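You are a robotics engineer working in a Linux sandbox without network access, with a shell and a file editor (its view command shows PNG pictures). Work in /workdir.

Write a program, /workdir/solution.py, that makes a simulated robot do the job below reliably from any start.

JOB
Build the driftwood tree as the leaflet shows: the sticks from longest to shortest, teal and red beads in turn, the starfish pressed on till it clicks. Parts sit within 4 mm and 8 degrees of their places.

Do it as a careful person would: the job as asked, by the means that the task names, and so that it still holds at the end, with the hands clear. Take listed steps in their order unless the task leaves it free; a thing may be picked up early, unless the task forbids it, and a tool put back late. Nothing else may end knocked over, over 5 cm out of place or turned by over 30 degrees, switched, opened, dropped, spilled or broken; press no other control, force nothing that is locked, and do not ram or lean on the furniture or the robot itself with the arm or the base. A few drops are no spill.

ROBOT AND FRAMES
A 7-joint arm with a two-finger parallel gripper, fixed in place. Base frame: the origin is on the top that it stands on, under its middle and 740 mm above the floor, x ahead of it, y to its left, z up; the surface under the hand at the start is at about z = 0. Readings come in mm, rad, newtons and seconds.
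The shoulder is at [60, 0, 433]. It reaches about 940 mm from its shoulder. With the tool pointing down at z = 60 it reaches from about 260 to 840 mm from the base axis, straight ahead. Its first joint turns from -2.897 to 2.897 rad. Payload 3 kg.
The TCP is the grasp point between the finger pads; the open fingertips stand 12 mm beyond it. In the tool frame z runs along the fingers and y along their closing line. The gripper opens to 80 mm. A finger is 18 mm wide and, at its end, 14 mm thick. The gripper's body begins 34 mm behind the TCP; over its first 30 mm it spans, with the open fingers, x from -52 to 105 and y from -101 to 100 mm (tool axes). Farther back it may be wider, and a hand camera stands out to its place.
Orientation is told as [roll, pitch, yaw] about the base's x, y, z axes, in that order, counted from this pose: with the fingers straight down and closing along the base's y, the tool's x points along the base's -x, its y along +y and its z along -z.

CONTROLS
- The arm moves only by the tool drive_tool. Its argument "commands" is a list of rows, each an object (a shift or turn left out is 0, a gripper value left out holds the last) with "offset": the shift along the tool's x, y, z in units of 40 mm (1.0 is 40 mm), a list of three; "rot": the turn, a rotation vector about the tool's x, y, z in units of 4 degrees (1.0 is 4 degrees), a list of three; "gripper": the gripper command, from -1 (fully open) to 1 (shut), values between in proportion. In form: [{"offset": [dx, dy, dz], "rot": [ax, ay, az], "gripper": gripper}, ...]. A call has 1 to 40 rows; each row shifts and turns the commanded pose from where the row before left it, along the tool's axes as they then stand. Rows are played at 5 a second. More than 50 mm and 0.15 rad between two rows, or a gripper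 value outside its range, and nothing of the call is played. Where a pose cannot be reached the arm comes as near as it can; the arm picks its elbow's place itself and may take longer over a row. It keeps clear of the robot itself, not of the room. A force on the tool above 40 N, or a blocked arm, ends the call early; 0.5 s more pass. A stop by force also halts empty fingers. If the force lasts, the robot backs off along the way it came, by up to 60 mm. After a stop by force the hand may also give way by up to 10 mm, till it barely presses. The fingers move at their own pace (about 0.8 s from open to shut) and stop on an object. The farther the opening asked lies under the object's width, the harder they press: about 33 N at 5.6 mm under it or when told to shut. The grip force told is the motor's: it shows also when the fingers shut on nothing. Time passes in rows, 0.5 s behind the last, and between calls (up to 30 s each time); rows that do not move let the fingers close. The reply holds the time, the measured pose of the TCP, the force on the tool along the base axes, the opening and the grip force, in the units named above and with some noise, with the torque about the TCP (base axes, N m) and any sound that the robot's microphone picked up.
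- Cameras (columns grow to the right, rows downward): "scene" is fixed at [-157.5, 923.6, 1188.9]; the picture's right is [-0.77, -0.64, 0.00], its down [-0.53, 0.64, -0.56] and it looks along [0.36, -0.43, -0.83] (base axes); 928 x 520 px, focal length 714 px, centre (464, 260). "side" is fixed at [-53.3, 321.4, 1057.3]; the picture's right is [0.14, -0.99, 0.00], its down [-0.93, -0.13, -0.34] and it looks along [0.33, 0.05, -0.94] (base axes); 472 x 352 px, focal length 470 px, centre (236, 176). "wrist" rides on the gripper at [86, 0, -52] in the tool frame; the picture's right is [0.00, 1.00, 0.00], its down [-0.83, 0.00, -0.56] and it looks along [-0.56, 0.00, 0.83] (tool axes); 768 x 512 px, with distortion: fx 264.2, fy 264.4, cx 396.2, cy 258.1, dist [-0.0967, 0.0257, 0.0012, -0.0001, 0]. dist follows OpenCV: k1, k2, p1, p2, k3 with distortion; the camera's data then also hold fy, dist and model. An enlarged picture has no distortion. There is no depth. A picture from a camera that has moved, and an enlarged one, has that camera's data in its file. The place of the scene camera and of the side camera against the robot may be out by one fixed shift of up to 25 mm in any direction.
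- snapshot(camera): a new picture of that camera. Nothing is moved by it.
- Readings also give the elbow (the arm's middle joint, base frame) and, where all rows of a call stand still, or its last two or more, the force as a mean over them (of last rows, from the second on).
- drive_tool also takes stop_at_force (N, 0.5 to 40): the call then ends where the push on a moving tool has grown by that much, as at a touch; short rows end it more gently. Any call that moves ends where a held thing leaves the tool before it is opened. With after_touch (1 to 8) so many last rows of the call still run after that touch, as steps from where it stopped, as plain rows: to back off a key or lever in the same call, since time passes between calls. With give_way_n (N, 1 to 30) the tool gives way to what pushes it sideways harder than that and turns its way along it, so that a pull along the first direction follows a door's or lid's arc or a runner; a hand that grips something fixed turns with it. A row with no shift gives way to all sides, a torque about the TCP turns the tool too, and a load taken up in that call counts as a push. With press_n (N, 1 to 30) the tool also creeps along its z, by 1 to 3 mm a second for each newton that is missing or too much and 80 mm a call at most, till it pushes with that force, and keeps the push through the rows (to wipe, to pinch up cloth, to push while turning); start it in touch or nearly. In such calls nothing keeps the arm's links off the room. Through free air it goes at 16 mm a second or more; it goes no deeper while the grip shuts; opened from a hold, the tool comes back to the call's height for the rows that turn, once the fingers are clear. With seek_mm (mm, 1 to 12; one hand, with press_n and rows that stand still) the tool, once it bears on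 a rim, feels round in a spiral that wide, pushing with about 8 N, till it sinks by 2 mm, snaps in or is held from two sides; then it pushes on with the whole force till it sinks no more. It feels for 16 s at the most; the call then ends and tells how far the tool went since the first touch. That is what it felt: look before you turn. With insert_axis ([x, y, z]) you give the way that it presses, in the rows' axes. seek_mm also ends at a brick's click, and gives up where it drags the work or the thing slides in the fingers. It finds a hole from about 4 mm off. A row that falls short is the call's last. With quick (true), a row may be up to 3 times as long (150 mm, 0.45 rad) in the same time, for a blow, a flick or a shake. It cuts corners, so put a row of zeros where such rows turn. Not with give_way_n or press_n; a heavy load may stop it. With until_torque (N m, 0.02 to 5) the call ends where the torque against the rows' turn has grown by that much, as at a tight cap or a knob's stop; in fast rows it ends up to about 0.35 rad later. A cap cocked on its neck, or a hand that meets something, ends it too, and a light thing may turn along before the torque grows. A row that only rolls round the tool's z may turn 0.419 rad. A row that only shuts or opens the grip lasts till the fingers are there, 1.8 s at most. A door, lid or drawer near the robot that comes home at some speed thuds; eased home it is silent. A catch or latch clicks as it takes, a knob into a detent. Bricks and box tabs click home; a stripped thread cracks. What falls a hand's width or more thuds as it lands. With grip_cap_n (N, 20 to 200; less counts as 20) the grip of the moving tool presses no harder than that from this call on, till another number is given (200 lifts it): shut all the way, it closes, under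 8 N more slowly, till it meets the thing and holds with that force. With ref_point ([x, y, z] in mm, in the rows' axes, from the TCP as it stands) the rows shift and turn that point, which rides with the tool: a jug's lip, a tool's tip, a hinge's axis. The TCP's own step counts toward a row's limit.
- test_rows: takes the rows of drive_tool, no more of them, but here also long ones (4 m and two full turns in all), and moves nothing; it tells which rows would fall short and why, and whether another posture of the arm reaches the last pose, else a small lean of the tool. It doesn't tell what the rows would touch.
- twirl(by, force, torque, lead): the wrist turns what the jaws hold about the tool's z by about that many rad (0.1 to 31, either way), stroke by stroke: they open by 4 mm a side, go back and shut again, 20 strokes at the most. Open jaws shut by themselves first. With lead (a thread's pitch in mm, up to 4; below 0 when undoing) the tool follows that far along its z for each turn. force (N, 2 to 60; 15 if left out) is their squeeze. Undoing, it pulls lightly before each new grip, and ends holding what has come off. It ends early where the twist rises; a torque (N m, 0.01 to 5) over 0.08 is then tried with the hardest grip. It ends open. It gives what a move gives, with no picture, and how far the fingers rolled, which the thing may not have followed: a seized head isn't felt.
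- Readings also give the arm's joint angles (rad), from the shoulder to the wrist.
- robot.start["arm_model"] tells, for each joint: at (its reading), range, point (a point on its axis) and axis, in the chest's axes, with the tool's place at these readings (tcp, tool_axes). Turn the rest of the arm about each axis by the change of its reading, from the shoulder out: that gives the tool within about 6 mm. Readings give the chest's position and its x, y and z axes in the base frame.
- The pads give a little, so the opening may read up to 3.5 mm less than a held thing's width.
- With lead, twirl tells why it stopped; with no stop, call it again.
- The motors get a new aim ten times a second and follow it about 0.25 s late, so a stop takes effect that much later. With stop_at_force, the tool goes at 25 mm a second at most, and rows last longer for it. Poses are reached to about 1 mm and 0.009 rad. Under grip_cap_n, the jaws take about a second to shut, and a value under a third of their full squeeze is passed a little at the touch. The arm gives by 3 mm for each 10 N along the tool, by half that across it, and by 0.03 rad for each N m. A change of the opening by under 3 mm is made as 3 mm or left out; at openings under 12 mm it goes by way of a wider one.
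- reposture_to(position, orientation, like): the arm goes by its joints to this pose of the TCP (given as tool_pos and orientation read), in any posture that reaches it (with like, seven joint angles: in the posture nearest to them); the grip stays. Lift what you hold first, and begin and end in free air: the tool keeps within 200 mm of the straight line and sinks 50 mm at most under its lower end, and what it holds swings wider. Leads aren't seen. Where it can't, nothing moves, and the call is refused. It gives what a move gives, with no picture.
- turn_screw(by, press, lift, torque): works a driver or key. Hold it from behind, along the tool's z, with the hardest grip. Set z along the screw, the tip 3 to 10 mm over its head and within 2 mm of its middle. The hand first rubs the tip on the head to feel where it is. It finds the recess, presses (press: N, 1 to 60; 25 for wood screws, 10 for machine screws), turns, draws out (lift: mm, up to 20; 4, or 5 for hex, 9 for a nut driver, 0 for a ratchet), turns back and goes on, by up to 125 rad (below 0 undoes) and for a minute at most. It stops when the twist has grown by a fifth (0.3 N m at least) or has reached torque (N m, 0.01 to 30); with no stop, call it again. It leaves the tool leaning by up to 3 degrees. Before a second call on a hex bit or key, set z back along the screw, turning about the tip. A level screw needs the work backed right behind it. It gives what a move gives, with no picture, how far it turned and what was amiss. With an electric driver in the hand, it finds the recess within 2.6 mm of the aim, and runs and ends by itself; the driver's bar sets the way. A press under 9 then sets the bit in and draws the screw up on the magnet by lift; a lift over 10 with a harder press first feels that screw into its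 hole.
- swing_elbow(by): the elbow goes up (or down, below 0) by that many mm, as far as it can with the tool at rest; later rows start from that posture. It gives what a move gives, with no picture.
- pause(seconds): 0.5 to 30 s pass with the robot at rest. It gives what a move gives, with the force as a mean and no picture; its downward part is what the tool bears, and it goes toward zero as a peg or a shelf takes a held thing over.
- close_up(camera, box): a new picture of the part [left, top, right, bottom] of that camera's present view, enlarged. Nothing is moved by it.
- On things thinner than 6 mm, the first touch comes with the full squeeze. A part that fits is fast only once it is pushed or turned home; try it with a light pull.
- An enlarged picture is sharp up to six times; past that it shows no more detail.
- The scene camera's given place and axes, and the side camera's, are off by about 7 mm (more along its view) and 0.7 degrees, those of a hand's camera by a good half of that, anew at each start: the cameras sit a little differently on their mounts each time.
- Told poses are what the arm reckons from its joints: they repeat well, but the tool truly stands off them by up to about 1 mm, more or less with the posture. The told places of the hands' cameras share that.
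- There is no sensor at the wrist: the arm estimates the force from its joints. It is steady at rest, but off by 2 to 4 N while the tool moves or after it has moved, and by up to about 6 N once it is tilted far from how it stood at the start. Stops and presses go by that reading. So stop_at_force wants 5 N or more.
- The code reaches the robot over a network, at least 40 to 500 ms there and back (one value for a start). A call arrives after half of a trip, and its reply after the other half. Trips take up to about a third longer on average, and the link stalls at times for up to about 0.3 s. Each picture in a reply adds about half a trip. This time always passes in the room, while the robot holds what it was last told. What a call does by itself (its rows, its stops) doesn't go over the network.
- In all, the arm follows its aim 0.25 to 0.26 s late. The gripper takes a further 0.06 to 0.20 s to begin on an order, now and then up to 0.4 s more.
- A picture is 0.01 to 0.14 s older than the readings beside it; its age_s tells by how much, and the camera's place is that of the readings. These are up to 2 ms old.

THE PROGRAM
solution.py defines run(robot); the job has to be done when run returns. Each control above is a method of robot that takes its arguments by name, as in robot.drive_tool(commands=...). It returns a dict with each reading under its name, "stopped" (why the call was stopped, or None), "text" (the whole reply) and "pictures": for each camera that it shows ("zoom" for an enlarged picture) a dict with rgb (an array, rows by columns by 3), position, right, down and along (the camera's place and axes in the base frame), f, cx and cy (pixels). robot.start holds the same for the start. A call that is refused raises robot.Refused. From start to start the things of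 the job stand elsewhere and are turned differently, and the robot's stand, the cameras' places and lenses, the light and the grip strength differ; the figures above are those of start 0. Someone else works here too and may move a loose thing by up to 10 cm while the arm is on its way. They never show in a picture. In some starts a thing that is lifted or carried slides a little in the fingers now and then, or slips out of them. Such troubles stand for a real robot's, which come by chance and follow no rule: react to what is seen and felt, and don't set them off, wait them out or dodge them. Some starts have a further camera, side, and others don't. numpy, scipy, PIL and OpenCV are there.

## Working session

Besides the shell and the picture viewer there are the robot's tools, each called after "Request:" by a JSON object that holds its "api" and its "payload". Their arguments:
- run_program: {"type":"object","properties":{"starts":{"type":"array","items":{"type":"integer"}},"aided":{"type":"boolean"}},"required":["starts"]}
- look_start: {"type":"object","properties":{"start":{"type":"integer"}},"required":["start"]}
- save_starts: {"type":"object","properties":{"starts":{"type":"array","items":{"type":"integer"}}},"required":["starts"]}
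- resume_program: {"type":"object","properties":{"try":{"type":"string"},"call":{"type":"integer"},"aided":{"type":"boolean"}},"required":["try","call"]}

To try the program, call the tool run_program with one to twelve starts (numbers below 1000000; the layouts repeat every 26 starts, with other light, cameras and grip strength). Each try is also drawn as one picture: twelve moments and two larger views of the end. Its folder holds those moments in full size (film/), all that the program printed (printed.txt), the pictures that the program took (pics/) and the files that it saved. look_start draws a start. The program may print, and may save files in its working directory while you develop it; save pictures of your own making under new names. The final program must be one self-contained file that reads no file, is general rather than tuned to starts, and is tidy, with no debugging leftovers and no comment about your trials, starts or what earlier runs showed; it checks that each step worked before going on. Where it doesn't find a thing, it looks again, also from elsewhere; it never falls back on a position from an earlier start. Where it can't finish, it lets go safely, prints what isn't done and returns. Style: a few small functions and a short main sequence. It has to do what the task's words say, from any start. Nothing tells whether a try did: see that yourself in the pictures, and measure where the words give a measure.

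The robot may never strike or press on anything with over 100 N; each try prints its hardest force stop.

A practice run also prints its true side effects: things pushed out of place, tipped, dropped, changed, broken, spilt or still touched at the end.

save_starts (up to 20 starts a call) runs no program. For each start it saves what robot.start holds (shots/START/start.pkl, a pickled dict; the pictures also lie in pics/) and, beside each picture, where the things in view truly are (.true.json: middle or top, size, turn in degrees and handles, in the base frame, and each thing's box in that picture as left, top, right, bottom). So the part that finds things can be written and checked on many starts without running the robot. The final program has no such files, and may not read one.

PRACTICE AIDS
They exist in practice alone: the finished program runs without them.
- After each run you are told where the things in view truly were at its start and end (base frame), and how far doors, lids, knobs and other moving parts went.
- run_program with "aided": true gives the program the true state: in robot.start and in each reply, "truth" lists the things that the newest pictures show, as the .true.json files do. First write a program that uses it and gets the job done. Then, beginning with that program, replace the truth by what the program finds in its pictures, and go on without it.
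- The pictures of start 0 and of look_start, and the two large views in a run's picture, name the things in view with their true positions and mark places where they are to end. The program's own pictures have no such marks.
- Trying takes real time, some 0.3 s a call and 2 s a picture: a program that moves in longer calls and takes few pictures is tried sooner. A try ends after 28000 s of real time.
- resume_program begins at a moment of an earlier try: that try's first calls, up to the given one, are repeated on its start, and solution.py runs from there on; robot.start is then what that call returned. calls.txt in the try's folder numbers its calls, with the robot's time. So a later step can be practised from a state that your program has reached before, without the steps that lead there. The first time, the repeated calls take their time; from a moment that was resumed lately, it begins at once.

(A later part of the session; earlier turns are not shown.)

Request:
{"api": "run_program", "payload": {"starts": [209,211,212,213,215,217,220,222,224,226]}}

```text
start 209: the program ran to its end; ended at 988 s after 621 calls; force stops 0; side effects: none; picture: runs/046_start209/film.png
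truly, at the start (base frame, mm): stone tree stand middle [94.0, 386.0, 137.0], turned -163.0 degrees; trunk piece middle [243.0, 29.0, 14.0], turned -63.0 degrees; driftwood stick middle [214.0, 557.0, 8.0], turned 0.0 degrees; teal bead middle [307.0, 211.0, 7.0], turned -78.0 degrees; driftwood stick middle [248.0, 131.0, 8.0], turned -2.0 degrees; red bead middle [191.0, 44.0, 7.0], turned 65.0 degrees; driftwood stick middle [186.0, 742.0, 8.0], turned -153.0 degrees; teal bead middle [401.0, 363.0, 7.0], turned 134.0 degrees; driftwood stick middle [342.0, 456.0, 8.0], turned -156.0 degrees; red bead middle [394.0, 214.0, 7.0], turned 91.0 degrees; driftwood stick middle [437.0, 117.0, 8.0], turned -101.0 degrees; teal bead middle [215.0, 435.0, 7.0], turned 175.0 degrees; driftwood stick middle [312.0, 635.0, 8.0], turned 13.0 degrees; red bead middle [401.0, 275.0, 7.0], turned -144.0 degrees; driftwood stick middle [357.0, -2.0, 8.0], turned -87.0 degrees; teal bead middle [186.0, 261.0, 7.0], turned 14.0 degrees
truly, at the end (base frame, mm): stone tree stand middle [94.0, 386.0, 137.0], turned -163.0 degrees; trunk piece middle [94.0, 386.0, 49.0], turned -4.0 degrees; driftwood stick middle [94.0, 385.0, 70.0], turned 73.0 degrees; teal bead middle [94.0, 386.0, 195.0], turned 23.0 degrees; driftwood stick middle [93.0, 386.0, 98.0], turned 96.0 degrees; red bead middle [94.0, 387.0, 223.0], turned 150.0 degrees; driftwood stick middle [94.0, 386.0, 126.0], turned 52.0 degrees; teal bead middle [94.0, 386.0, 251.0], turned 26.0 degrees; driftwood stick middle [93.0, 385.0, 154.0], turned -94.0 degrees; red bead middle [93.0, 386.0, 168.0], turned 3.0 degrees; driftwood stick middle [94.0, 386.0, 182.0], turned 50.0 degrees; teal bead middle [94.0, 386.0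, 84.0], turned -158.0 degrees; driftwood stick middle [94.0, 386.0, 209.0], turned 90.0 degrees; red bead middle [94.0, 385.0, 112.0], turned 139.0 degrees; driftwood stick middle [94.0, 385.0, 237.0], turned 66.0 degrees; teal bead middle [94.0, 386.0, 140.0], turned 92.0 degrees
The tree is built.

start 211: the program ran to its end; ended at 1160 s after 670 calls; force stops 0; side effects: none; picture: runs/046_start211/film.png
truly, at the start (base frame, mm): stone tree stand middle [310.0, 395.0, 137.0], turned -88.0 degrees; trunk piece middle [389.0, 199.0, 14.0], turned 117.0 degrees; driftwood stick middle [296.0, 574.0, 8.0], turned 1.0 degrees; teal bead middle [507.0, 110.0, 7.0], turned 125.0 degrees; driftwood stick middle [226.0, 141.0, 8.0], turned -1.0 degrees; red bead middle [423.0, 349.0, 7.0], turned 145.0 degrees; driftwood stick middle [226.0, 664.0, 8.0], turned -21.0 degrees; teal bead middle [336.0, 269.0, 7.0], turned 175.0 degrees; driftwood stick middle [323.0, 515.0, 8.0], turned 2.0 degrees; red bead middle [408.0, 276.0, 7.0], turned -53.0 degrees; driftwood stick middle [298.0, 41.0, 8.0], turned 27.0 degrees; teal bead middle [369.0, -41.0, 7.0], turned 118.0 degrees; driftwood stick middle [394.0, 690.0, 8.0], turned -8.0 degrees; red bead middle [156.0, 238.0, 7.0], turned 65.0 degrees; driftwood stick middle [194.0, -78.0, 8.0], turned -179.0 degrees; teal bead middle [194.0, 494.0, 7.0], turned -125.0 degrees
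truly, at the end (base frame, mm): stone tree stand middle [310.0, 395.0, 137.0], turned -88.0 degrees; trunk piece middle [310.0, 394.0, 49.0], turned 144.0 degrees; driftwood stick middle [310.0, 394.0, 70.0], turned -155.0 degrees; teal bead middle [310.0, 396.0, 195.0], turned 178.0 degrees; driftwood stick middle [310.0, 396.0, 98.0], turned 48.0 degrees; red bead middle [311.0, 395.0, 112.0], turned -147.0 degrees; driftwood stick middle [310.0, 394.0, 126.0], turned -175.0 degrees; teal bead middle [310.0, 395.0, 84.0], turned -102.0 degrees; driftwood stick middle [310.0, 395.0, 154.0], turned -141.0 degrees; red bead middle [311.0, 395.0, 168.0], turned 16.0 degrees; driftwood stick middle [310.0, 394.0, 182.0], turned 2.0 degrees; teal bead middle [311.0, 395.0, 251.0], turned 164.0 degrees; driftwood stick middle [311.0, 395.0, 209.0], turned -137.0 degrees; red bead middle [310.0, 394.0, 223.0], turned 37.0 degrees; driftwood stick middle [310.0, 395.0, 237.0], turned -162.0 degrees; teal bead middle [311.0, 395.0, 140.0], turned 138.0 degrees
The tree is built.

start 212: the program ran to its end; ended at 1127 s after 696 calls; force stops 0; side effects: none; picture: runs/046_start212/film.png
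truly, at the start (base frame, mm): stone tree stand middle [140.0, -410.0, 137.0], turned -67.0 degrees; trunk piece middle [357.0, -508.0, 14.0], turned 102.0 degrees; driftwood stick middle [280.0, -176.0, 8.0], turned 0.0 degrees; teal bead middle [277.0, -495.0, 7.0], turned 36.0 degrees; driftwood stick middle [288.0, -631.0, 8.0], turned 0.0 degrees; red bead middle [203.0, -569.0, 7.0], turned 84.0 degrees; driftwood stick middle [436.0, -21.0, 8.0], turned 44.0 degrees; teal bead middle [52.0, -718.0, 7.0], turned -48.0 degrees; driftwood stick middle [264.0, -270.0, 8.0], turned 173.0 degrees; red bead middle [411.0, -332.0, 7.0], turned 87.0 degrees; driftwood stick middle [237.0, -686.0, 8.0], turned 0.0 degrees; teal bead middle [265.0, -444.0, 7.0], turned 169.0 degrees; driftwood stick middle [234.0, -118.0, 8.0], turned 6.0 degrees; red bead middle [378.0, -439.0, 7.0], turned -131.0 degrees; driftwood stick middle [246.0, -762.0, 8.0], turned 119.0 degrees; teal bead middle [275.0, -356.0, 7.0], turned -11.0 degrees
truly, at the end (base frame, mm): stone tree stand middle [140.0, -410.0, 137.0], turned -67.0 degrees; trunk piece middle [139.0, -411.0, 49.0], turned 122.0 degrees; driftwood stick middle [140.0, -411.0, 70.0], turned -107.0 degrees; teal bead middle [140.0, -410.0, 195.0], turned 19.0 degrees; driftwood stick middle [139.0, -410.0, 98.0], turned 97.0 degrees; red bead middle [140.0, -411.0, 112.0], turned 66.0 degrees; driftwood stick middle [141.0, -410.0, 126.0], turned 53.0 degrees; teal bead middle [140.0, -411.0, 251.0], turned 8.0 degrees; driftwood stick middle [140.0, -410.0, 154.0], turned 86.0 degrees; red bead middle [140.0, -411.0, 223.0], turned 167.0 degrees; driftwood stick middle [139.0, -410.0, 182.0], turned -130.0 degrees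; teal bead middle [140.0, -409.0, 84.0], turned 134.0 degrees; driftwood stick middle [141.0, -411.0, 209.0], turned -91.0 degrees; red bead middle [140.0, -411.0, 168.0], turned -112.0 degrees; driftwood stick middle [140.0, -410.0, 237.0], turned -114.0 degrees; teal bead middle [140.0, -410.0, 140.0], turned -45.0 degrees
Trying again: the stick is not where it was seen.
Trying again: the stick has slipped.
The tree is built.

start 213: the program ran to its end; ended at 1145 s after 712 calls; force stops 0; side effects: none; picture: runs/046_start213/film.png
truly, at the start (base frame, mm): stone tree stand middle [367.0, 182.0, 137.0], turned -56.0 degrees; trunk piece middle [410.0, 41.0, 14.0], turned 108.0 degrees; driftwood stick middle [626.0, 174.0, 8.0], turned -43.0 degrees; teal bead middle [376.0, -49.0, 7.0], turned 164.0 degrees; driftwood stick middle [308.0, -142.0, 8.0], turned -41.0 degrees; red bead middle [294.0, 43.0, 7.0], turned -106.0 degrees; driftwood stick middle [669.0, 355.0, 8.0], turned -65.0 degrees; teal bead middle [241.0, -288.0, 7.0], turned 56.0 degrees; driftwood stick middle [561.0, -2.0, 8.0], turned -174.0 degrees; red bead middle [340.0, 19.0, 7.0], turned -5.0 degrees; driftwood stick middle [362.0, -357.0, 8.0], turned 27.0 degrees; teal bead middle [503.0, 206.0, 7.0], turned -146.0 degrees; driftwood stick middle [756.0, 135.0, 8.0], turned -28.0 degrees; red bead middle [596.0, 124.0, 7.0], turned -166.0 degrees; driftwood stick middle [193.0, -136.0, 8.0], turned 43.0 degrees; teal bead middle [276.0, -29.0, 7.0], turned 119.0 degrees
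truly, at the end (base frame, mm): stone tree stand middle [367.0, 182.0, 137.0], turned -56.0 degrees; trunk piece middle [367.0, 182.0, 49.0], turned -176.0 degrees; driftwood stick middle [368.0, 181.0, 70.0], turned -59.0 degrees; teal bead middle [367.0, 182.0, 195.0], turned -36.0 degrees; driftwood stick middle [368.0, 182.0, 98.0], turned -36.0 degrees; red bead middle [366.0, 183.0, 112.0], turned -17.0 degrees; driftwood stick middle [369.0, 181.0, 126.0], turned 101.0 degrees; teal bead middle [368.0, 181.0, 251.0], turned 143.0 degrees; driftwood stick middle [367.0, 181.0, 154.0], turned 134.0 degrees; red bead middle [368.0, 182.0, 168.0], turned 144.0 degrees; driftwood stick middle [368.0, 183.0, 182.0], turned -83.0 degrees; teal bead middle [368.0, 182.0, 84.0], turned -146.0 degrees; driftwood stick middle [367.0, 182.0, 209.0], turned 139.0 degrees; red bead middle [367.0, 182.0, 223.0], turned -151.0 degrees; driftwood stick middle [367.0, 182.0, 237.0], turned 114.0 degrees; teal bead middle [367.0, 181.0, 140.0], turned 165.0 degrees
Trying again: the trunk is not where it was seen.
Trying again: the hand cannot bring the stick to the rod.
The tree is built.

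start 215: the program ran to its end; ended at 1183 s after 659 calls; force stops 0; side effects: none; picture: runs/046_start215/film.png
truly, at the start (base frame, mm): stone tree stand middle [405.0, 277.0, 137.0], turned -12.0 degrees; trunk piece middle [471.0, 140.0, 14.0], turned 132.0 degrees; driftwood stick middle [209.0, 261.0, 8.0], turned 91.0 degrees; teal bead middle [407.0, 123.0, 7.0], turned 163.0 degrees; driftwood stick middle [618.0, 238.0, 8.0], turned 95.0 degrees; red bead middle [555.0, 377.0, 7.0], turned 123.0 degrees; driftwood stick middle [17.0, 401.0, 8.0], turned -81.0 degrees; teal bead middle [540.0, 173.0, 7.0], turned 8.0 degrees; driftwood stick middle [285.0, 314.0, 8.0], turned 88.0 degrees; red bead middle [404.0, 40.0, 7.0], turned -160.0 degrees; driftwood stick middle [685.0, 264.0, 8.0], turned 93.0 degrees; teal bead middle [663.0, 422.0, 7.0], turned 21.0 degrees; driftwood stick middle [124.0, 350.0, 8.0], turned 87.0 degrees; red bead middle [276.0, 104.0, 7.0], turned -5.0 degrees; driftwood stick middle [779.0, 342.0, 8.0], turned -116.0 degrees; teal bead middle [736.0, 148.0, 7.0], turned -64.0 degrees
truly, at the end (base frame, mm): stone tree stand middle [405.0, 277.0, 137.0], turned -12.0 degrees; trunk piece middle [405.0, 277.0, 49.0], turned -165.0 degrees; driftwood stick middle [405.0, 277.0, 70.0], turned 49.0 degrees; teal bead middle [405.0, 278.0, 84.0], turned -135.0 degrees; driftwood stick middle [405.0, 278.0, 98.0], turned 73.0 degrees; red bead middle [406.0, 277.0, 112.0], turned -156.0 degrees; driftwood stick middle [405.0, 277.0, 126.0], turned -151.0 degrees; teal bead middle [405.0, 277.0, 140.0], turned 25.0 degrees; driftwood stick middle [406.0, 277.0, 154.0], turned 62.0 degrees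; red bead middle [405.0, 279.0, 223.0], turned -109.0 degrees; driftwood stick middle [405.0, 276.0, 182.0], turned 26.0 degrees; teal bead middle [406.0, 277.0, 195.0], turned 144.0 degrees; driftwood stick middle [404.0, 277.0, 209.0], turned 65.0 degrees; red bead middle [406.0, 276.0, 168.0], turned 104.0 degrees; driftwood stick middle [405.0, 277.0, 237.0], turned 43.0 degrees; teal bead middle [405.0, 279.0, 251.0], turned -30.0 degrees
The tree is built.

start 217: the program ran to its end; ended at 1024 s after 637 calls; force stops 0; side effects: none; picture: runs/046_start217/film.png
truly, at the start (base frame, mm): stone tree stand middle [525.0, 1.0, 137.0], turned -111.0 degrees; trunk piece middle [518.0, -310.0, 14.0], turned -50.0 degrees; driftwood stick middle [648.0, 210.0, 8.0], turned -59.0 degrees; teal bead middle [302.0, 26.0, 7.0], turned -105.0 degrees; driftwood stick middle [257.0, -92.0, 8.0], turned -46.0 degrees; red bead middle [467.0, -283.0, 7.0], turned -109.0 degrees; driftwood stick middle [744.0, 333.0, 8.0], turned -102.0 degrees; teal bead middle [318.0, 82.0, 7.0], turned -75.0 degrees; driftwood stick middle [555.0, 177.0, 8.0], turned -40.0 degrees; red bead middle [387.0, 59.0, 7.0], turned -16.0 degrees; driftwood stick middle [283.0, -191.0, 8.0], turned -42.0 degrees; teal bead middle [95.0, -156.0, 7.0], turned -180.0 degrees; driftwood stick middle [428.0, 150.0, 8.0], turned -175.0 degrees; red bead middle [261.0, 69.0, 7.0], turned -129.0 degrees; driftwood stick middle [368.0, -267.0, 8.0], turned 57.0 degrees; teal bead middle [393.0, -54.0, 7.0], turned 58.0 degrees
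truly, at the end (base frame, mm): stone tree stand middle [525.0, 1.0, 137.0], turned -111.0 degrees; trunk piece middle [526.0, 1.0, 49.0], turned 119.0 degrees; driftwood stick middle [525.0, 1.0, 70.0], turned -83.0 degrees; teal bead middle [524.0, 1.0, 195.0], turned -129.0 degrees; driftwood stick middle [524.0, 1.0, 98.0], turned -59.0 degrees; red bead middle [525.0, 1.0, 223.0], turned 1.0 degrees; driftwood stick middle [524.0, 0.0, 126.0], turned 77.0 degrees; teal bead middle [525.0, 0.0, 140.0], turned -104.0 degrees; driftwood stick middle [525.0, 0.0, 154.0], turned 110.0 degrees; red bead middle [525.0, 0.0, 112.0], turned -130.0 degrees; driftwood stick middle [525.0, 1.0, 182.0], turned 74.0 degrees; teal bead middle [526.0, 0.0, 251.0], turned -84.0 degrees; driftwood stick middle [524.0, 1.0, 209.0], turned 113.0 degrees; red bead middle [526.0, 1.0, 168.0], turned -119.0 degrees; driftwood stick middle [524.0, 1.0, 237.0], turned 90.0 degrees; teal bead middle [525.0, 0.0, 84.0], turned 155.0 degrees
The tree is built.

start 220: the program ran to its end; ended at 1120 s after 646 calls; force stops 0; side effects: none; picture: runs/046_start220/film.png
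truly, at the start (base frame, mm): stone tree stand middle [488.0, 49.0, 137.0], turned -135.0 degrees; trunk piece middle [310.0, -329.0, 14.0], turned -76.0 degrees; driftwood stick middle [665.0, 194.0, 8.0], turned -40.0 degrees; teal bead middle [306.0, 103.0, 7.0], turned -149.0 degrees; driftwood stick middle [272.0, -145.0, 8.0], turned -47.0 degrees; red bead middle [555.0, -39.0, 7.0], turned 97.0 degrees; driftwood stick middle [795.0, 278.0, 8.0], turned 166.0 degrees; teal bead middle [192.0, -298.0, 7.0], turned 145.0 degrees; driftwood stick middle [538.0, 180.0, 8.0], turned -62.0 degrees; red bead middle [511.0, -309.0, 7.0], turned -59.0 degrees; driftwood stick middle [200.0, -179.0, 8.0], turned 127.0 degrees; teal bead middle [334.0, 29.0, 7.0], turned -21.0 degrees; driftwood stick middle [603.0, 376.0, 8.0], turned -54.0 degrees; red bead middle [444.0, -242.0, 7.0], turned -114.0 degrees; driftwood stick middle [415.0, -167.0, 8.0], turned 128.0 degrees; teal bead middle [473.0, -75.0, 7.0], turned -147.0 degrees
truly, at the end (base frame, mm): stone tree stand middle [488.0, 49.0, 137.0], turned -135.0 degrees; trunk piece middle [488.0, 49.0, 49.0], turned -27.0 degrees; driftwood stick middle [488.0, 48.0, 70.0], turned 25.0 degrees; teal bead middle [488.0, 49.0, 195.0], turned 129.0 degrees; driftwood stick middle [488.0, 50.0, 98.0], turned 48.0 degrees; red bead middle [488.0, 49.0, 112.0], turned 120.0 degrees; driftwood stick middle [488.0, 49.0, 126.0], turned 4.0 degrees; teal bead middle [488.0, 49.0, 251.0], turned -161.0 degrees; driftwood stick middle [488.0, 49.0, 154.0], turned -142.0 degrees; red bead middle [488.0, 49.0, 223.0], turned 63.0 degrees; driftwood stick middle [488.0, 49.0, 182.0], turned -178.0 degrees; teal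 bead middle [487.0, 50.0, 140.0], turned -155.0 degrees; driftwood stick middle [488.0, 50.0, 209.0], turned -138.0 degrees; red bead middle [488.0, 49.0, 168.0], turned 3.0 degrees; driftwood stick middle [489.0, 49.0, 237.0], turned -162.0 degrees; teal bead middle [488.0, 50.0, 84.0], turned -65.0 degrees
The tree is built.

start 222: the program ran to its end; ended at 1380 s after 743 calls; force stops 0; side effects: none; picture: runs/046_start222/film.png
truly, at the start (base frame, mm): stone tree stand middle [401.0, -57.0, 137.0], turned -131.0 degrees; trunk piece middle [263.0, 25.0, 14.0], turned 143.0 degrees; driftwood stick middle [573.0, 121.0, 8.0], turned 136.0 degrees; teal bead middle [369.0, 107.0, 7.0], turned 67.0 degrees; driftwood stick middle [218.0, -157.0, 8.0], turned -43.0 degrees; red bead middle [81.0, -293.0, 7.0], turned 141.0 degrees; driftwood stick middle [610.0, 281.0, 8.0], turned 7.0 degrees; teal bead middle [340.0, 36.0, 7.0], turned 15.0 degrees; driftwood stick middle [542.0, 25.0, 8.0], turned 128.0 degrees; red bead middle [426.0, -212.0, 7.0], turned -155.0 degrees; driftwood stick middle [124.0, -213.0, 8.0], turned -35.0 degrees; teal bead middle [224.0, -446.0, 7.0], turned 132.0 degrees; driftwood stick middle [721.0, 116.0, 8.0], turned 3.0 degrees; red bead middle [447.0, -162.0, 7.0], turned 143.0 degrees; driftwood stick middle [16.0, -334.0, 8.0], turned -110.0 degrees; teal bead middle [331.0, -202.0, 7.0], turned 150.0 degrees
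truly, at the end (base frame, mm): stone tree stand middle [401.0, -56.0, 137.0], turned -131.0 degrees; trunk piece middle [400.0, -57.0, 49.0], turned 55.0 degrees; driftwood stick middle [401.0, -57.0, 70.0], turned -131.0 degrees; teal bead middle [400.0, -57.0, 140.0], turned -4.0 degrees; driftwood stick middle [401.0, -56.0, 98.0], turned 73.0 degrees; red bead middle [402.0, -57.0, 168.0], turned 158.0 degrees; driftwood stick middle [401.0, -57.0, 126.0], turned 29.0 degrees; teal bead middle [401.0, -57.0, 84.0], turned -124.0 degrees; driftwood stick middle [401.0, -57.0, 154.0], turned -118.0 degrees; red bead middle [400.0, -57.0, 223.0], turned -146.0 degrees; driftwood stick middle [401.0, -58.0, 182.0], turned 26.0 degrees; teal bead middle [400.0, -56.0, 195.0], turned 165.0 degrees; driftwood stick middle [401.0, -57.0, 209.0], turned -114.0 degrees; red bead middle [400.0, -57.0, 112.0], turned -155.0 degrees; driftwood stick middle [401.0, -55.0, 237.0], turned 42.0 degrees; teal bead middle [401.0, -57.0, 251.0], turned 103.0 degrees
Trying again: the stick has slipped.
Trying again: the stick is not where it was seen.
Trying again: the arm was stopped: stopped in row 3: the held thing left the tool; the commanded pose is now the measured one.
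Trying again: the arm was stopped: stopped in row 4: the held thing left the tool; the commanded pose is now the measured one.
The tree is built.

start 224: the program ran to its end; ended at 1198 s after 710 calls; force stops 0; side effects: none; picture: runs/046_start224/film.png
truly, at the start (base frame, mm): stone tree stand middle [289.0, 395.0, 137.0], turned -89.0 degrees; trunk piece middle [401.0, 356.0, 14.0], turned 143.0 degrees; driftwood stick middle [266.0, 572.0, 8.0], turned 0.0 degrees; teal bead middle [313.0, 161.0, 7.0], turned 90.0 degrees; driftwood stick middle [277.0, -57.0, 8.0], turned 88.0 degrees; red bead middle [83.0, 338.0, 7.0], turned -108.0 degrees; driftwood stick middle [307.0, 747.0, 8.0], turned -125.0 degrees; teal bead middle [141.0, 315.0, 7.0], turned -45.0 degrees; driftwood stick middle [259.0, 512.0, 8.0], turned -5.0 degrees; red bead middle [83.0, 452.0, 7.0], turned -3.0 degrees; driftwood stick middle [356.0, 39.0, 8.0], turned -83.0 degrees; teal bead middle [151.0, 444.0, 7.0], turned -25.0 degrees; driftwood stick middle [103.0, 640.0, 8.0], turned -160.0 degrees; red bead middle [403.0, 148.0, 7.0], turned 5.0 degrees; driftwood stick middle [471.0, 103.0, 8.0], turned 101.0 degrees; teal bead middle [91.0, 284.0, 7.0], turned -95.0 degrees
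truly, at the end (base frame, mm): stone tree stand middle [289.0, 395.0, 137.0], turned -89.0 degrees; trunk piece middle [290.0, 394.0, 49.0], turned 64.0 degrees; driftwood stick middle [288.0, 394.0, 70.0], turned 13.0 degrees; teal bead middle [290.0, 395.0, 140.0], turned 141.0 degrees; driftwood stick middle [289.0, 395.0, 98.0], turned -144.0 degrees; red bead middle [289.0, 395.0, 168.0], turned -156.0 degrees; driftwood stick middle [289.0, 394.0, 126.0], turned -7.0 degrees; teal bead middle [288.0, 395.0, 195.0], turned -49.0 degrees; driftwood stick middle [289.0, 393.0, 154.0], turned -154.0 degrees; red bead middle [288.0, 394.0, 112.0], turned -21.0 degrees; driftwood stick middle [288.0, 393.0, 182.0], turned -10.0 degrees; teal bead middle [290.0, 394.0, 84.0], turned -41.0 degrees; driftwood stick middle [289.0, 394.0, 209.0], turned -150.0 degrees; red bead middle [288.0, 394.0, 223.0], turned 62.0 degrees; driftwood stick middle [289.0, 395.0, 237.0], turned -174.0 degrees; teal bead middle [290.0, 395.0, 251.0], turned -88.0 degrees
Trying again: the stick is not where it was seen.
The tree is built.

start 226: the program ran to its end; ended at 2021 s after 764 calls; force stops 0; side effects: none; picture: runs/046_start226/film.png
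truly, at the start (base frame, mm): stone tree stand middle [299.0, 386.0, 137.0], turned 176.0 degrees; trunk piece middle [209.0, 498.0, 14.0], turned 95.0 degrees; driftwood stick middle [336.0, 565.0, 8.0], turned -3.0 degrees; teal bead middle [457.0, 391.0, 7.0], turned 18.0 degrees; driftwood stick middle [245.0, 165.0, 8.0], turned 23.0 degrees; red bead middle [157.0, 434.0, 7.0], turned -66.0 degrees; driftwood stick middle [204.0, 739.0, 8.0], turned 32.0 degrees; teal bead middle [461.0, 298.0, 7.0], turned 162.0 degrees; driftwood stick middle [356.0, 502.0, 8.0], turned -173.0 degrees; red bead middle [272.0, 280.0, 7.0], turned 137.0 degrees; driftwood stick middle [269.0, 48.0, 8.0], turned -24.0 degrees; teal bead middle [491.0, 67.0, 7.0], turned -160.0 degrees; driftwood stick middle [319.0, 620.0, 8.0], turned 179.0 degrees; red bead middle [154.0, 333.0, 7.0], turned 114.0 degrees; driftwood stick middle [244.0, -54.0, 8.0], turned 152.0 degrees; teal bead middle [439.0, 71.0, 7.0], turned -54.0 degrees
truly, at the end (base frame, mm): stone tree stand middle [299.0, 385.0, 137.0], turned 176.0 degrees; trunk piece middle [455.0, 504.0, 14.0], turned 99.0 degrees; driftwood stick middle [79.0, 528.0, 8.0], turned 87.0 degrees; teal bead middle [457.0, 391.0, 7.0], turned 18.0 degrees; driftwood stick middle [245.0, 165.0, 8.0], turned 23.0 degrees; red bead middle [157.0, 434.0, 7.0], turned -66.0 degrees; driftwood stick middle [204.0, 739.0, 8.0], turned 32.0 degrees; teal bead middle [461.0, 298.0, 7.0], turned 162.0 degrees; driftwood stick middle [350.0, 500.0, 8.0], turned -179.0 degrees; red bead middle [272.0, 280.0, 7.0], turned 137.0 degrees; driftwood stick middle [269.0, 48.0, 8.0], turned -24.0 degrees; teal bead middle [491.0, 67.0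, 7.0], turned -160.0 degrees; driftwood stick middle [319.0, 620.0, 8.0], turned 179.0 degrees; red bead middle [154.0, 333.0, 7.0], turned 114.0 degrees; driftwood stick middle [244.0, -54.0, 8.0], turned 152.0 degrees; teal bead middle [439.0, 71.0, 7.0], turned -54.0 degrees
Trying again: the arm was stopped: stopped in row 12: the held thing left the tool; the commanded pose is now the measured one.
Trying again: the trunk stays on its side.
Trying again: the trunk stays on its side.
Trying again: the trunk is not where it was seen.
Trying again: the trunk stays on its side.
Trying again: the trunk stays on its side.
Trying again: the trunk is not where it was seen.
Trying again: the trunk stays on its side.
Trying again: the trunk stays on its side.
Trying again: the trunk stays on its side.
Trying again: the trunk stays on its side.
Trying again: the trunk stays on its side.
Not done: trunk, stick 258, teal, stick 228, red, stick 198, teal, stick 168, red, stick 138, teal, stick 108, red, stick 78, teal, star, the starfish's click
```

```bash
cd /workdir && ls runs/046_start226 && ls runs/046_start226/pics | wc -l && cat runs/046_start226/printed.txt && head -80 runs/046_start226/calls.txt | cut -c1-220
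```

```text
calls.txt
film
film.png
pics
printed.txt
solution.py
358
Trying again: the arm was stopped: stopped in row 12: the held thing left the tool; the commanded pose is now the measured one.
Trying again: the trunk stays on its side.
Trying again: the trunk stays on its side.
Trying again: the trunk is not where it was seen.
Trying again: the trunk stays on its side.
Trying again: the trunk stays on its side.
Trying again: the trunk is not where it was seen.
Trying again: the trunk stays on its side.
Trying again: the trunk stays on its side.
Trying again: the trunk stays on its side.
Trying again: the trunk stays on its side.
Trying again: the trunk stays on its side.
Not done: trunk, stick 258, teal, stick 228, red, stick 198, teal, stick 168, red, stick 138, teal, stick 108, red, stick 78, teal, star, the starfish's click
1 1.0 s drive_tool
2 2.4 s drive_tool
3 11.3 s drive_tool
4 14.7 s drive_tool
5 16.2 s reposture_to
6 16.7 s snapshot
7 18.3 s drive_tool
8 18.8 s snapshot
9 28.0 s drive_tool
10 32.5 s drive_tool
11 34.2 s reposture_to
12 34.7 s snapshot
13 36.3 s drive_tool
14 36.7 s snapshot
15 43.7 s drive_tool
16 44.2 s snapshot
17 45.8 s drive_tool
18 46.2 s snapshot
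19 55.5 s drive_tool
20 60.0 s drive_tool
21 62.0 s reposture_to
22 62.4 s snapshot
23 64.0 s drive_tool
24 64.5 s snapshot
25 71.5 s drive_tool
26 72.8 s reposture_to
27 73.3 s snapshot
28 74.9 s drive_tool
29 75.3 s snapshot
30 84.6 s drive_tool
31 89.1 s drive_tool
32 90.8 s reposture_to
33 91.3 s snapshot
34 92.9 s drive_tool
35 93.3 s snapshot
36 100.4 s drive_tool
37 101.8 s reposture_to
38 102.2 s snapshot
39 103.8 s drive_tool
40 104.2 s snapshot
41 143.4 s drive_tool
42 146.6 s drive_tool
43 150.0 s reposture_to
44 150.4 s snapshot
45 153.9 s drive_tool
46 155.7 s reposture_to
47 156.2 s test_rows
48 157.7 s drive_tool
49 160.9 s drive_tool
50 161.3 s close_up
51 163.1 s drive_tool
52 164.2 s drive_tool
53 165.4 s drive_tool
54 166.6 s drive_tool
55 167.7 s drive_tool
56 170.0 s drive_tool
57 171.6 s drive_tool
58 174.6 s drive_tool
59 176.6 s pause
60 178.3 s drive_tool
61 180.3 s drive_tool
62 182.8 s drive_tool
63 184.1 s reposture_to
64 184.6 s snapshot
65 185.7 s close_up
66 189.6 s drive_tool
67 190.0 s snapshot
68 192.1 s drive_tool
69 192.5 s snapshot
70 195.0 s drive_tool
71 195.4 s snapshot
72 202.2 s drive_tool
73 203.9 s reposture_to
74 204.4 s test_rows
75 206.0 s drive_tool
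76 209.2 s drive_tool
77 209.6 s close_up
78 211.2 s drive_tool
79 212.3 s drive_tool
80 213.5 s drive_tool
```

View /workdir/runs/046_start226/film.png

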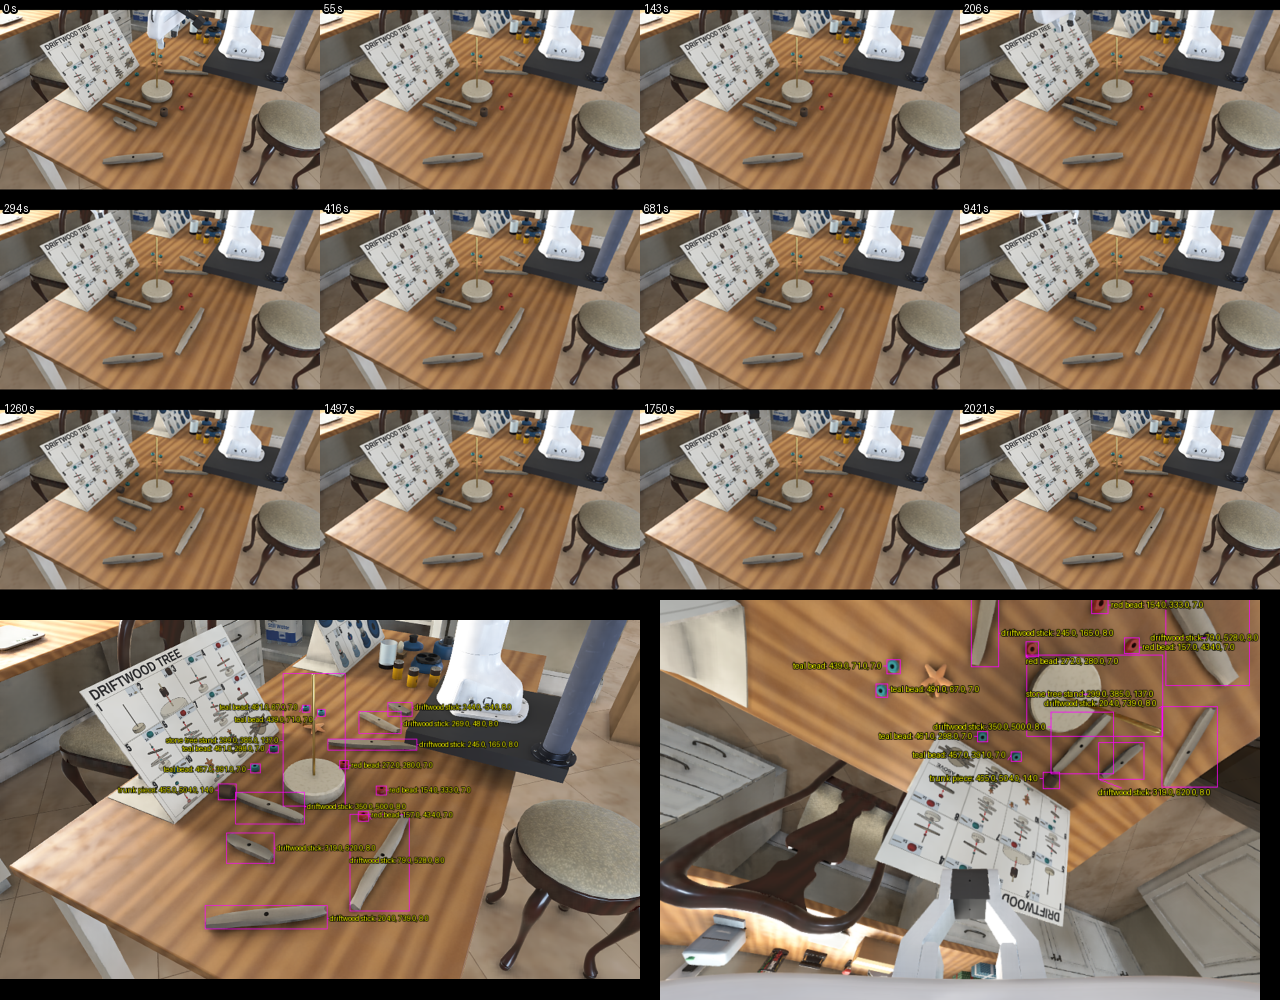

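```bash
cd /workdir && cat src/h_main.py
```

```text
# ---------------------------------------------------------------- looking

def survey(arm, table):
    """Looks over the whole table, from other places too if something is missing; tells whether all is there."""
    pairs = []
    arm.grip(80)
    for distance, first in ((470, -99), (600, -82), (370, -82)):
        azimuths = np.arange(first, 100, 33) * (1 if polar(arm.pose)[0] < 0 else -1)
        for azimuth, yaw in zip(azimuths, (90, -90) * 4):
            arm.travel(posed(azimuth, distance, yaw, 22, 410))
            left = arm.view()
            arm.go(arm.pose @ frame(40 * Y))
            pairs.append((left, arm.view()))
        if not table.stand:
            arm.mount = true_mount(Plan(view.mounted(np.eye(4))) for pair in pairs for view in pair)
        pairs = [[view.mounted(arm.mount) for view in pair] for pair in pairs]
        points = np.concatenate([relief(*pair) for pair in pairs])
        if table.take_stock([Plan(view) for pair in pairs for view in pair], points):
            return True
    return False


def plan_over(arm, xy):
    """A picture of a place from above."""
    azimuth, distance = bearing(xy - SHOULDER), np.clip(norm(xy - SHOULDER), 350, 660)
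    arm.travel(posed(azimuth, distance, 90 if polar(arm.pose)[2] > -20 else -90, 22, 365))
    return Plan(arm.view())


def look_at(arm, table, part):
    """Looks at a part and its surroundings; tells whether the part is seen."""
    plan = plan_over(arm, part.xy)
    if part in table.refresh(plan) and part.kind != "star":
        return True
    seen = star_in([plan], part.xy, 150) if part.kind == "star" else part.failures and table.toppled_in([plan], part)
    if seen and part.kind in PROFILE:
        view = arm.close_view(at_height(seen.xy, 12), 30)
        guesses = [replace(seen, toppled=False), *(replace(seen, yaw=yaw) for yaw in range(0, 360, 15))]
        seen = max((outline_fit(view, guess) for guess in guesses), key=lambda pair: pair[0])[1]
    if seen:
        part.xy, part.yaw, part.lying, part.toppled = seen.xy, seen.yaw, seen.lying, seen.toppled
    return bool(seen)


def measured(arm, spot):
    """The spot of a part on the table as a close view shows it, or None if the part is not there."""
    pose, height = spot.pose(), HEIGHT[spot.kind]
    if spot.kind == "star" or spot.toppled:
        share, spot = outline_fit(arm.close_view(carry(pose, height / 2.2 * Z)[0], 16 + height / 2), spot)
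        return spot if share > 0.25 else None
    view = arm.close_view(at_height(spot.xy, height), 22)
    pose = hole_fit(view, spot.kind, pose, np.array([5, 5, 10, 0, 0, 0]))
    if pose is None or abs(pose[2, 3]) > 2 + 0.1 * (view.eye[2] - height):
        return None
    steep = view.eye[2] > height + 60
    return replace(spot, xy=view.onto(carry(pose, height * Z)[0], height) if steep else pose[:2, 3])


def held(arm):
    """The grasp as a close view shows it now. A part that keeps failing to show clearly is left to the touch."""
    part, grasp = arm.load
    meant, roll = arm.pose @ grasp.hold, 10 * (part.kind in PROFILE)
    if part.kind == "star":
        view = arm.close_view(carry(meant, 20 * Z)[0], 42)
        pose, share = fit([view], star_outline, meant, np.array([3, 3, 3, 4, 4, 4]), (4, 2, 1, 0.6))
        pose = pose if share > (0.18 if part.lying else 0.11) else None
    else:
        view = arm.close_view(carry(meant, HEIGHT[part.kind] * Z)[0], 20)
        pose = hole_fit(view, part.kind, meant, np.array([3, 3, 2, roll, roll, 0]))
    if pose is None and part.failures > 1:
        pose = meant
    lean, shift = (np.inf, np.inf) if pose is None else norm((pose - meant)[:3, 2:].T)
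    if arm.lost_load() or max(20 * lean, shift - grasp.lever() / 20) > 5 + min(part.failures, 3):
        raise Trouble(f"the {part.kind} has slipped")
    return replace(grasp, hold=inv(arm.pose) @ (frame(pose[:3, 3], meant[:3, :3]) if roll else pose))


def find_rod(arm, table, pose, joints):
    """Measures the rod's tip from both sides of the held part; if it is not there, looks for the stone first."""
    for _ in range(2):
        pose = frame(at_height(table.stand.xy - (pose @ arm.load[1].hold)[:2, 3], 0)) @ pose
        arm.travel(raised(pose), joints)
        views = []
        for lookout in lookouts(pose, held(arm).hold):
            arm.go(lookout)
            views.append(arm.close_view(at_height(table.stand.xy, ROD_TOP - 10), 28))
        xy = rod_fit(views, table.stand.xy, max(table.tops()[-1] + 4, 245))
        if xy is not None:
            table.stand.xy = xy
            return
        table.follow_stand(plan_over(arm, table.stand.xy))
    if arm.load[0].failures < 2:
        raise Trouble("the rod is not where it was seen")


def sits(arm, table):
    """Whether the newest part is seen around the rod, on top of the others; the trunk is told by its darkness."""
    plan, ring = plan_over(arm, table.stand.xy), heading(np.arange(0, 360, 20))
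    top, stone = at_height(table.stand.xy + 7.5 * ring, table.tops()[-1]), at_height(table.stand.xy + 50 * ring, 35)
    kind = min(("stick", "teal", "red"), key=lambda kind: np.median(norm(plan.behind(plan.tint, top) - TINT[kind])))
    dark = np.median(plan.behind(plan.light, stone)) - np.median(plan.behind(plan.light, top)) > 0.62
    return table.tree[-1].kind == ("trunk" if kind == "stick" and dark else kind)


# ---------------------------------------------------------------- handling

def first_reachable(arm, options):
    """Goes over the first option whose way down the robot itself also accepts."""
    for spot, grasp, way, joints in islice(options, 8):
        arm.travel(way[-1], joints)
        if arm.reaches(*way[::-1]):
            return spot, grasp, way
    return None


def touch_down(arm, pose):
    """Feels down toward a pose and a little beyond; tells whether the hand came to rest near it."""
    free = arm.move(raised(pose, pose[2, 3] + 3), stop_at_force=7)
    free = free and arm.move(raised(pose, pose[2, 3] - 6), step=1, stop_at_force=6)
    return not free and arm.pose[2, 3] < pose[2, 3] + 14


def pick(arm, part, options):
    """Takes the part and lifts it; tells whether there was a way to."""
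    chosen = first_reachable(arm, options)
    if not chosen:
        return False
    spot, grasp, way = chosen
    arm.grip(grasp.opening)
    arm.way_out = way[1:]
    arm.go(way[3], *([way[2] + 0.4 * (way[3] - way[2])] if part.kind == "star" else way[2:0:-1]))
    seen = measured(arm, spot) or (part.failures > 2 and spot)
    if not seen or norm(seen.xy - spot.xy) > 7 + min(part.failures, 4):
        raise Trouble(f"the {part.kind} is not where it was seen")
    way[:2] = [seen.pose() @ inv(spot.pose()) @ pose for pose in way[:2]]
    arm.way_out = way[1:]
    arm.go(*way[2:0:-1] if part.kind == "star" else way[1:2])
    arm.settle(way[1])
    if not arm.move(way[0], stop_at_force=8) and arm.pose[2, 3] > way[0][2, 3] + 2.5:
        raise Trouble(f"the fingers met something above the {part.kind}")
    hold = inv(arm.pose) @ seen.pose() @ grasp.drag
    arm.grip(0)
    if not -10 < arm.gap - grasp.width < 4:
        arm.grip(grasp.opening)
        raise Trouble(f"the fingers did not close on the {part.kind}")
    arm.load = part, replace(grasp, hold=hold, width=arm.gap, opening=grasp.width + 13, drag=np.eye(4))
    arm.withdraw()
    return True


def put_down(arm, table):
    """Lays the held part on open wood, or else back where it was."""
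    part, grasp = arm.load
    for last in False, False, False, True:
        spots = [replace(part)] if last else free_spots(table, part)
        chosen = first_reachable(arm, table_options(arm.chain, table, part, spots, [grasp]))
        if chosen:
            spot, _, way = chosen
            arm.way_out = way[1:]
            arm.go(*way[3:0:-1])
            if touch_down(arm, way[0]) or last or arm.lost_load():
                arm.release()
                part.xy, part.yaw = spot.xy, spot.yaw
                return arm.withdraw()
            table.clutter[norm(table.GRID - spot.xy) < 60] += table.OFF_TABLE
    raise Trouble(f"there is no room to put the {part.kind} down")


def reach_for(arm, part, options):
    """Brings the hand to just above the first option that can be reached; gives its spot and its pose."""
    chosen = first_reachable(arm, options)
    if not chosen:
        raise Trouble(f"the hand cannot get at the {part.kind}")
    spot, grasp, way = chosen
    arm.grip(grasp.opening)
    arm.way_out = way[1:]
    arm.go(*way[3:0:-1])
    return spot, way[0]


def slide_out(arm, table, part):
    """Slides a part that the hand does not fit around toward open wood."""
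    spot, pose = reach_for(arm, part, slide_options(arm.chain, table, part))
    if not touch_down(arm, pose):
        raise Trouble(f"the {part.kind} is not where it was seen")
    on_top, shift = carry(pose, 12 * Z)[0, 2] > 12, at_height(spot.xy - part.xy, 0)
    arm.way_out, start = [], raised(arm.pose, arm.pose[2, 3] + (-1 if on_top else 2))
    arm.move(start, frame(shift) @ start, step=3, stop_at_force=20 if on_top else 8)
    part.xy = part.xy + (arm.pose - start)[:2, 3]
    arm.go(frame(8 * on_top * Z - 8 * unit(shift)) @ arm.pose)
    arm.withdraw()


def set_upright(arm, table, part):
    """Gets a toppled part back on its face: a stick by a rising push at its top, a round one by a turn of the hand."""
    options = list(islice(table_options(arm.chain, table, part, turned(part), righting_grasps(part)), 4))
    if options and part.kind == "stick":
        _, pose = reach_for(arm, part, options)
        arm.go(pose, stop_at_force=7)
        arm.way_out = []
        arm.move(frame(at_height(22 * unit(pose[:2, 3] - part.xy), 12)) @ pose, stop_at_force=7)
    elif pick(arm, part, options):
        tilt, part.toppled = polar(arm.pose)[3], False
        arm.load = part, grasp_at(part, (0, 0), 0, tilt - 65 * np.sign(tilt), arm.gap, 0)
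        put_down(arm, table)
    else:
        slide_out(arm, table, part)


def enter(arm, table, yaw):
    """Feels the held part's hole onto the rod's tip; gives the grasp that did it."""
    for nudge in (0, 0), *(2 * heading(np.arange(45, 360, 90))):
        grasp = held(arm)
        over = frame(at_height(table.stand.xy + nudge, ROD_TOP + 4), turn("z", yaw)) @ inv(grasp.hold)
        arm.go(raised(over, over[2, 3] + 8))
        arm.settle(over)
        free = arm.move(raised(over, over[2, 3] - 13), step=2.5, stop_at_force=7)
        if free or (arm.pose @ grasp.hold)[2, 3] < ROD_TOP - 6:
            return held(arm) if grasp.lever() > 20 else grasp
        arm.go(raised(arm.pose, over[2, 3] + 8))
    raise Trouble(f"the {arm.load[0].kind} does not go onto the rod")


def press_home(arm, seat):
    """Pushes the starfish down to about this height of the tool; tells whether it clicked."""
    arm.move(raised(arm.pose, seat), step=1, stop_at_force=6)
    z = arm.pose[2, 3]
    while not any(sound in str(arm.reply.get("heard")) for sound in ("snap", "click")):
        z -= 0.6
        if z < seat - 12 or arm.reply["wrist_force"][2] > 31:
            return False
        arm.move(raised(arm.pose, z))
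    return True


def thread(arm, table):
    """Puts the held part on the rod and lowers it as far as the hand can follow."""
    part, grasp = arm.load
    (cost, pose, joints), = rod_options(arm.chain, table, part, [grasp], table.direction)
    if not np.isfinite(cost):
        raise Trouble(f"the hand cannot bring the {part.kind} to the rod")
    yaw = bearing((pose @ grasp.hold)[:2, 0])
    find_rod(arm, table, pose, joints)
    try:
        grasp = enter(arm, table, yaw)
        z = arm.pose[2, 3] + lowest(table, part, grasp) - (arm.pose @ grasp.hold)[2, 3]
        if part.kind == "star":
            table.clicked = press_home(arm, z)
        else:
            arm.move(raised(arm.pose, z), stop_at_force=12)
    except Trouble:
        if not arm.lost_load():
            raise
    table.stack(part, yaw)
    arm.release()
    if part.kind == "star":
        arm.grip(80)
        arm.go(arm.pose @ frame(-45 * Z))
    arm.withdraw()


def turn_back(arm, table, swing, slack):
    """Turns the newest stick about the rod, loosely between the fingers: a squeeze would drive its tapered end out."""
    stick, below, rod = table.tree[-1], copy(table), at_height(table.stand.xy, 0)
    below.tree = table.tree[:-1]
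    choice = [grasp for grasp in grasps(stick, (-20, 0, 15, 25, 35, 42), 20)
              if lowest(below, stick, grasp) < below.tops()[-1] + 1]
    cost, pose, joints = min(rod_options(arm.chain, below, stick, choice, table.direction + swing), key=lambda way: way[0])
    if np.isfinite(cost):
        arm.travel(raised(pose), joints)
        arm.grip(45)
        arm.go(raised(pose, pose[2, 3] + 35))
        if arm.move(pose, stop_at_force=7):
            arm.grip(WIDTH["stick"] - 2)
            angle = np.copysign(min(abs(swing) + slack, 25), -swing)
            arm.move(frame(rod, turn("z", angle)) @ frame(-rod) @ pose, step=3, stop_at_force=9)
            arm.grip(45)
        arm.withdraw()


def straighten(arm, table):
    """Checks the newest stick's direction and corrects it if it has swung about the rod."""
    stick, place = table.tree[-1], at_height(table.stand.xy, table.tops()[-2])
    for slack in range(1, 7):
        swing = wrap(stick_yaw(plan_over(arm, table.stand.xy).view, stick.length, place) - stick.yaw, 180)
        if abs(swing) < 3.5:
            return
        turn_back(arm, table, swing, slack)
    print(f"The stick of {stick.length} mm may still be turned.")


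# ---------------------------------------------------------------- the job

def locate(arm, table, part):
    """Looks at a part and sets it upright if it has toppled; tells whether it is seen."""
    for _ in range(4):
        seen = look_at(arm, table, part)
        if not part.toppled or not seen:
            return seen
        set_upright(arm, table, part)
    raise Trouble(f"the {part.kind} stays on its side")


def move_aside(arm, table, part):
    """Moves a part from a tight spot to open wood, or else a neighbour that hems it in."""
    part.moves += 1
    for loose in part, *table.neighbours(part):
        locate(arm, table, loose)
        if pick(arm, loose, table_options(arm.chain, table, loose, turned(loose, 5), rough_grasps(loose))):
            return put_down(arm, table)
    slide_out(arm, table, part)


def add(arm, table, part):
    """One try at putting a part on the tree. If it is not seen there, it is looked for on the table."""
    locate(arm, table, part)
    if not pick(arm, part, direct_options(arm.chain, table, part)):
        part.failures += part.moves > 1
        return move_aside(arm, table, part)
    thread(arm, table)
    if not (table.clicked if part.kind == "star" else sits(arm, table)):
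        top = table.tree.pop()
        table.parts.append(replace(top, xy=table.stand.xy, failures=part.failures + 1))
        if survey(arm, table) or (part.kind, part.length) not in table.missing():
            return
        table.stack(top, top.yaw)
    if part.kind == "stick":
        straighten(arm, table)


def next_job(arm, table):
    """What to do next, and with which part: before a stick goes on, what it could put out of reach is moved aside."""
    if not table.next_part():
        survey(arm, table)
    part = table.next_part()
    for other in blocked_parts(arm.chain, table) if part and part.kind == "stick" else []:
        if other is not part and other.moves < 6:
            return move_aside, other
    return add, part


def recover(arm, table, part):
    """Gets the hand up and empty, and finds out where the part now is."""
    arm.note(arm.robot.pause(seconds=1))
    part, grasp = arm.load or (part, None)
    if grasp and arm.lost_load():
        part.xy = (arm.pose @ grasp.hold)[:2, 3]
        arm.release()
    arm.withdraw()
    if arm.load:
        put_down(arm, table)
    part.failures += 1
    if part in table.parts and not (look_at(arm, table, part) and part.failures % 3):
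        survey(arm, table)


def build(arm, table):
    """Adds the parts in their order, as long as there is progress."""
    effort, part = Counter(), None
    while (step := len(table.tree)) < len(STEPS) and effort[step] < 50:
        try:
            effort[step] += 1
            if part:
                recover(arm, table, part)
            job, part = next_job(arm, table)
            if not part:
                return
            effort[step] += 3 * (job is add)
            job(arm, table, part)
            part = None
        except (Trouble, arm.robot.Refused) as trouble:
            print(f"Trying again: {trouble}.")


def finish(arm, table):
    """Presses on the starfish's top if it has not clicked yet, and takes the hand away."""
    azimuth, distance = polar(table.stand.pose())[:2]
    if len(table.tree) == len(STEPS) and not table.clicked:
        arm.travel(posed(azimuth, distance, 0, 0, 365))
        arm.grip(0)
        table.clicked = press_home(arm, table.tops()[-1] + 11)
    if arm.load:
        put_down(arm, table)
    arm.travel(posed(azimuth - np.copysign(25, azimuth), 450, 0, 0, 420))


def run(robot):
    arm, table = Arm(robot), Table()
    try:
        survey(arm, table)
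        if table.stand:
            table.direction = best_direction(arm.chain, table)
            build(arm, table)
            finish(arm, table)
    except (Trouble, robot.Refused) as trouble:
        print(f"Stopped: {trouble}.")
    undone = [f"{kind} {length or ''}".strip() for kind, length in STEPS[len(table.tree):]]
    undone += ["the starfish's click"] * (not table.clicked)
    print("Not done: " + ", ".join(undone) if undone else "The tree is built.")
```

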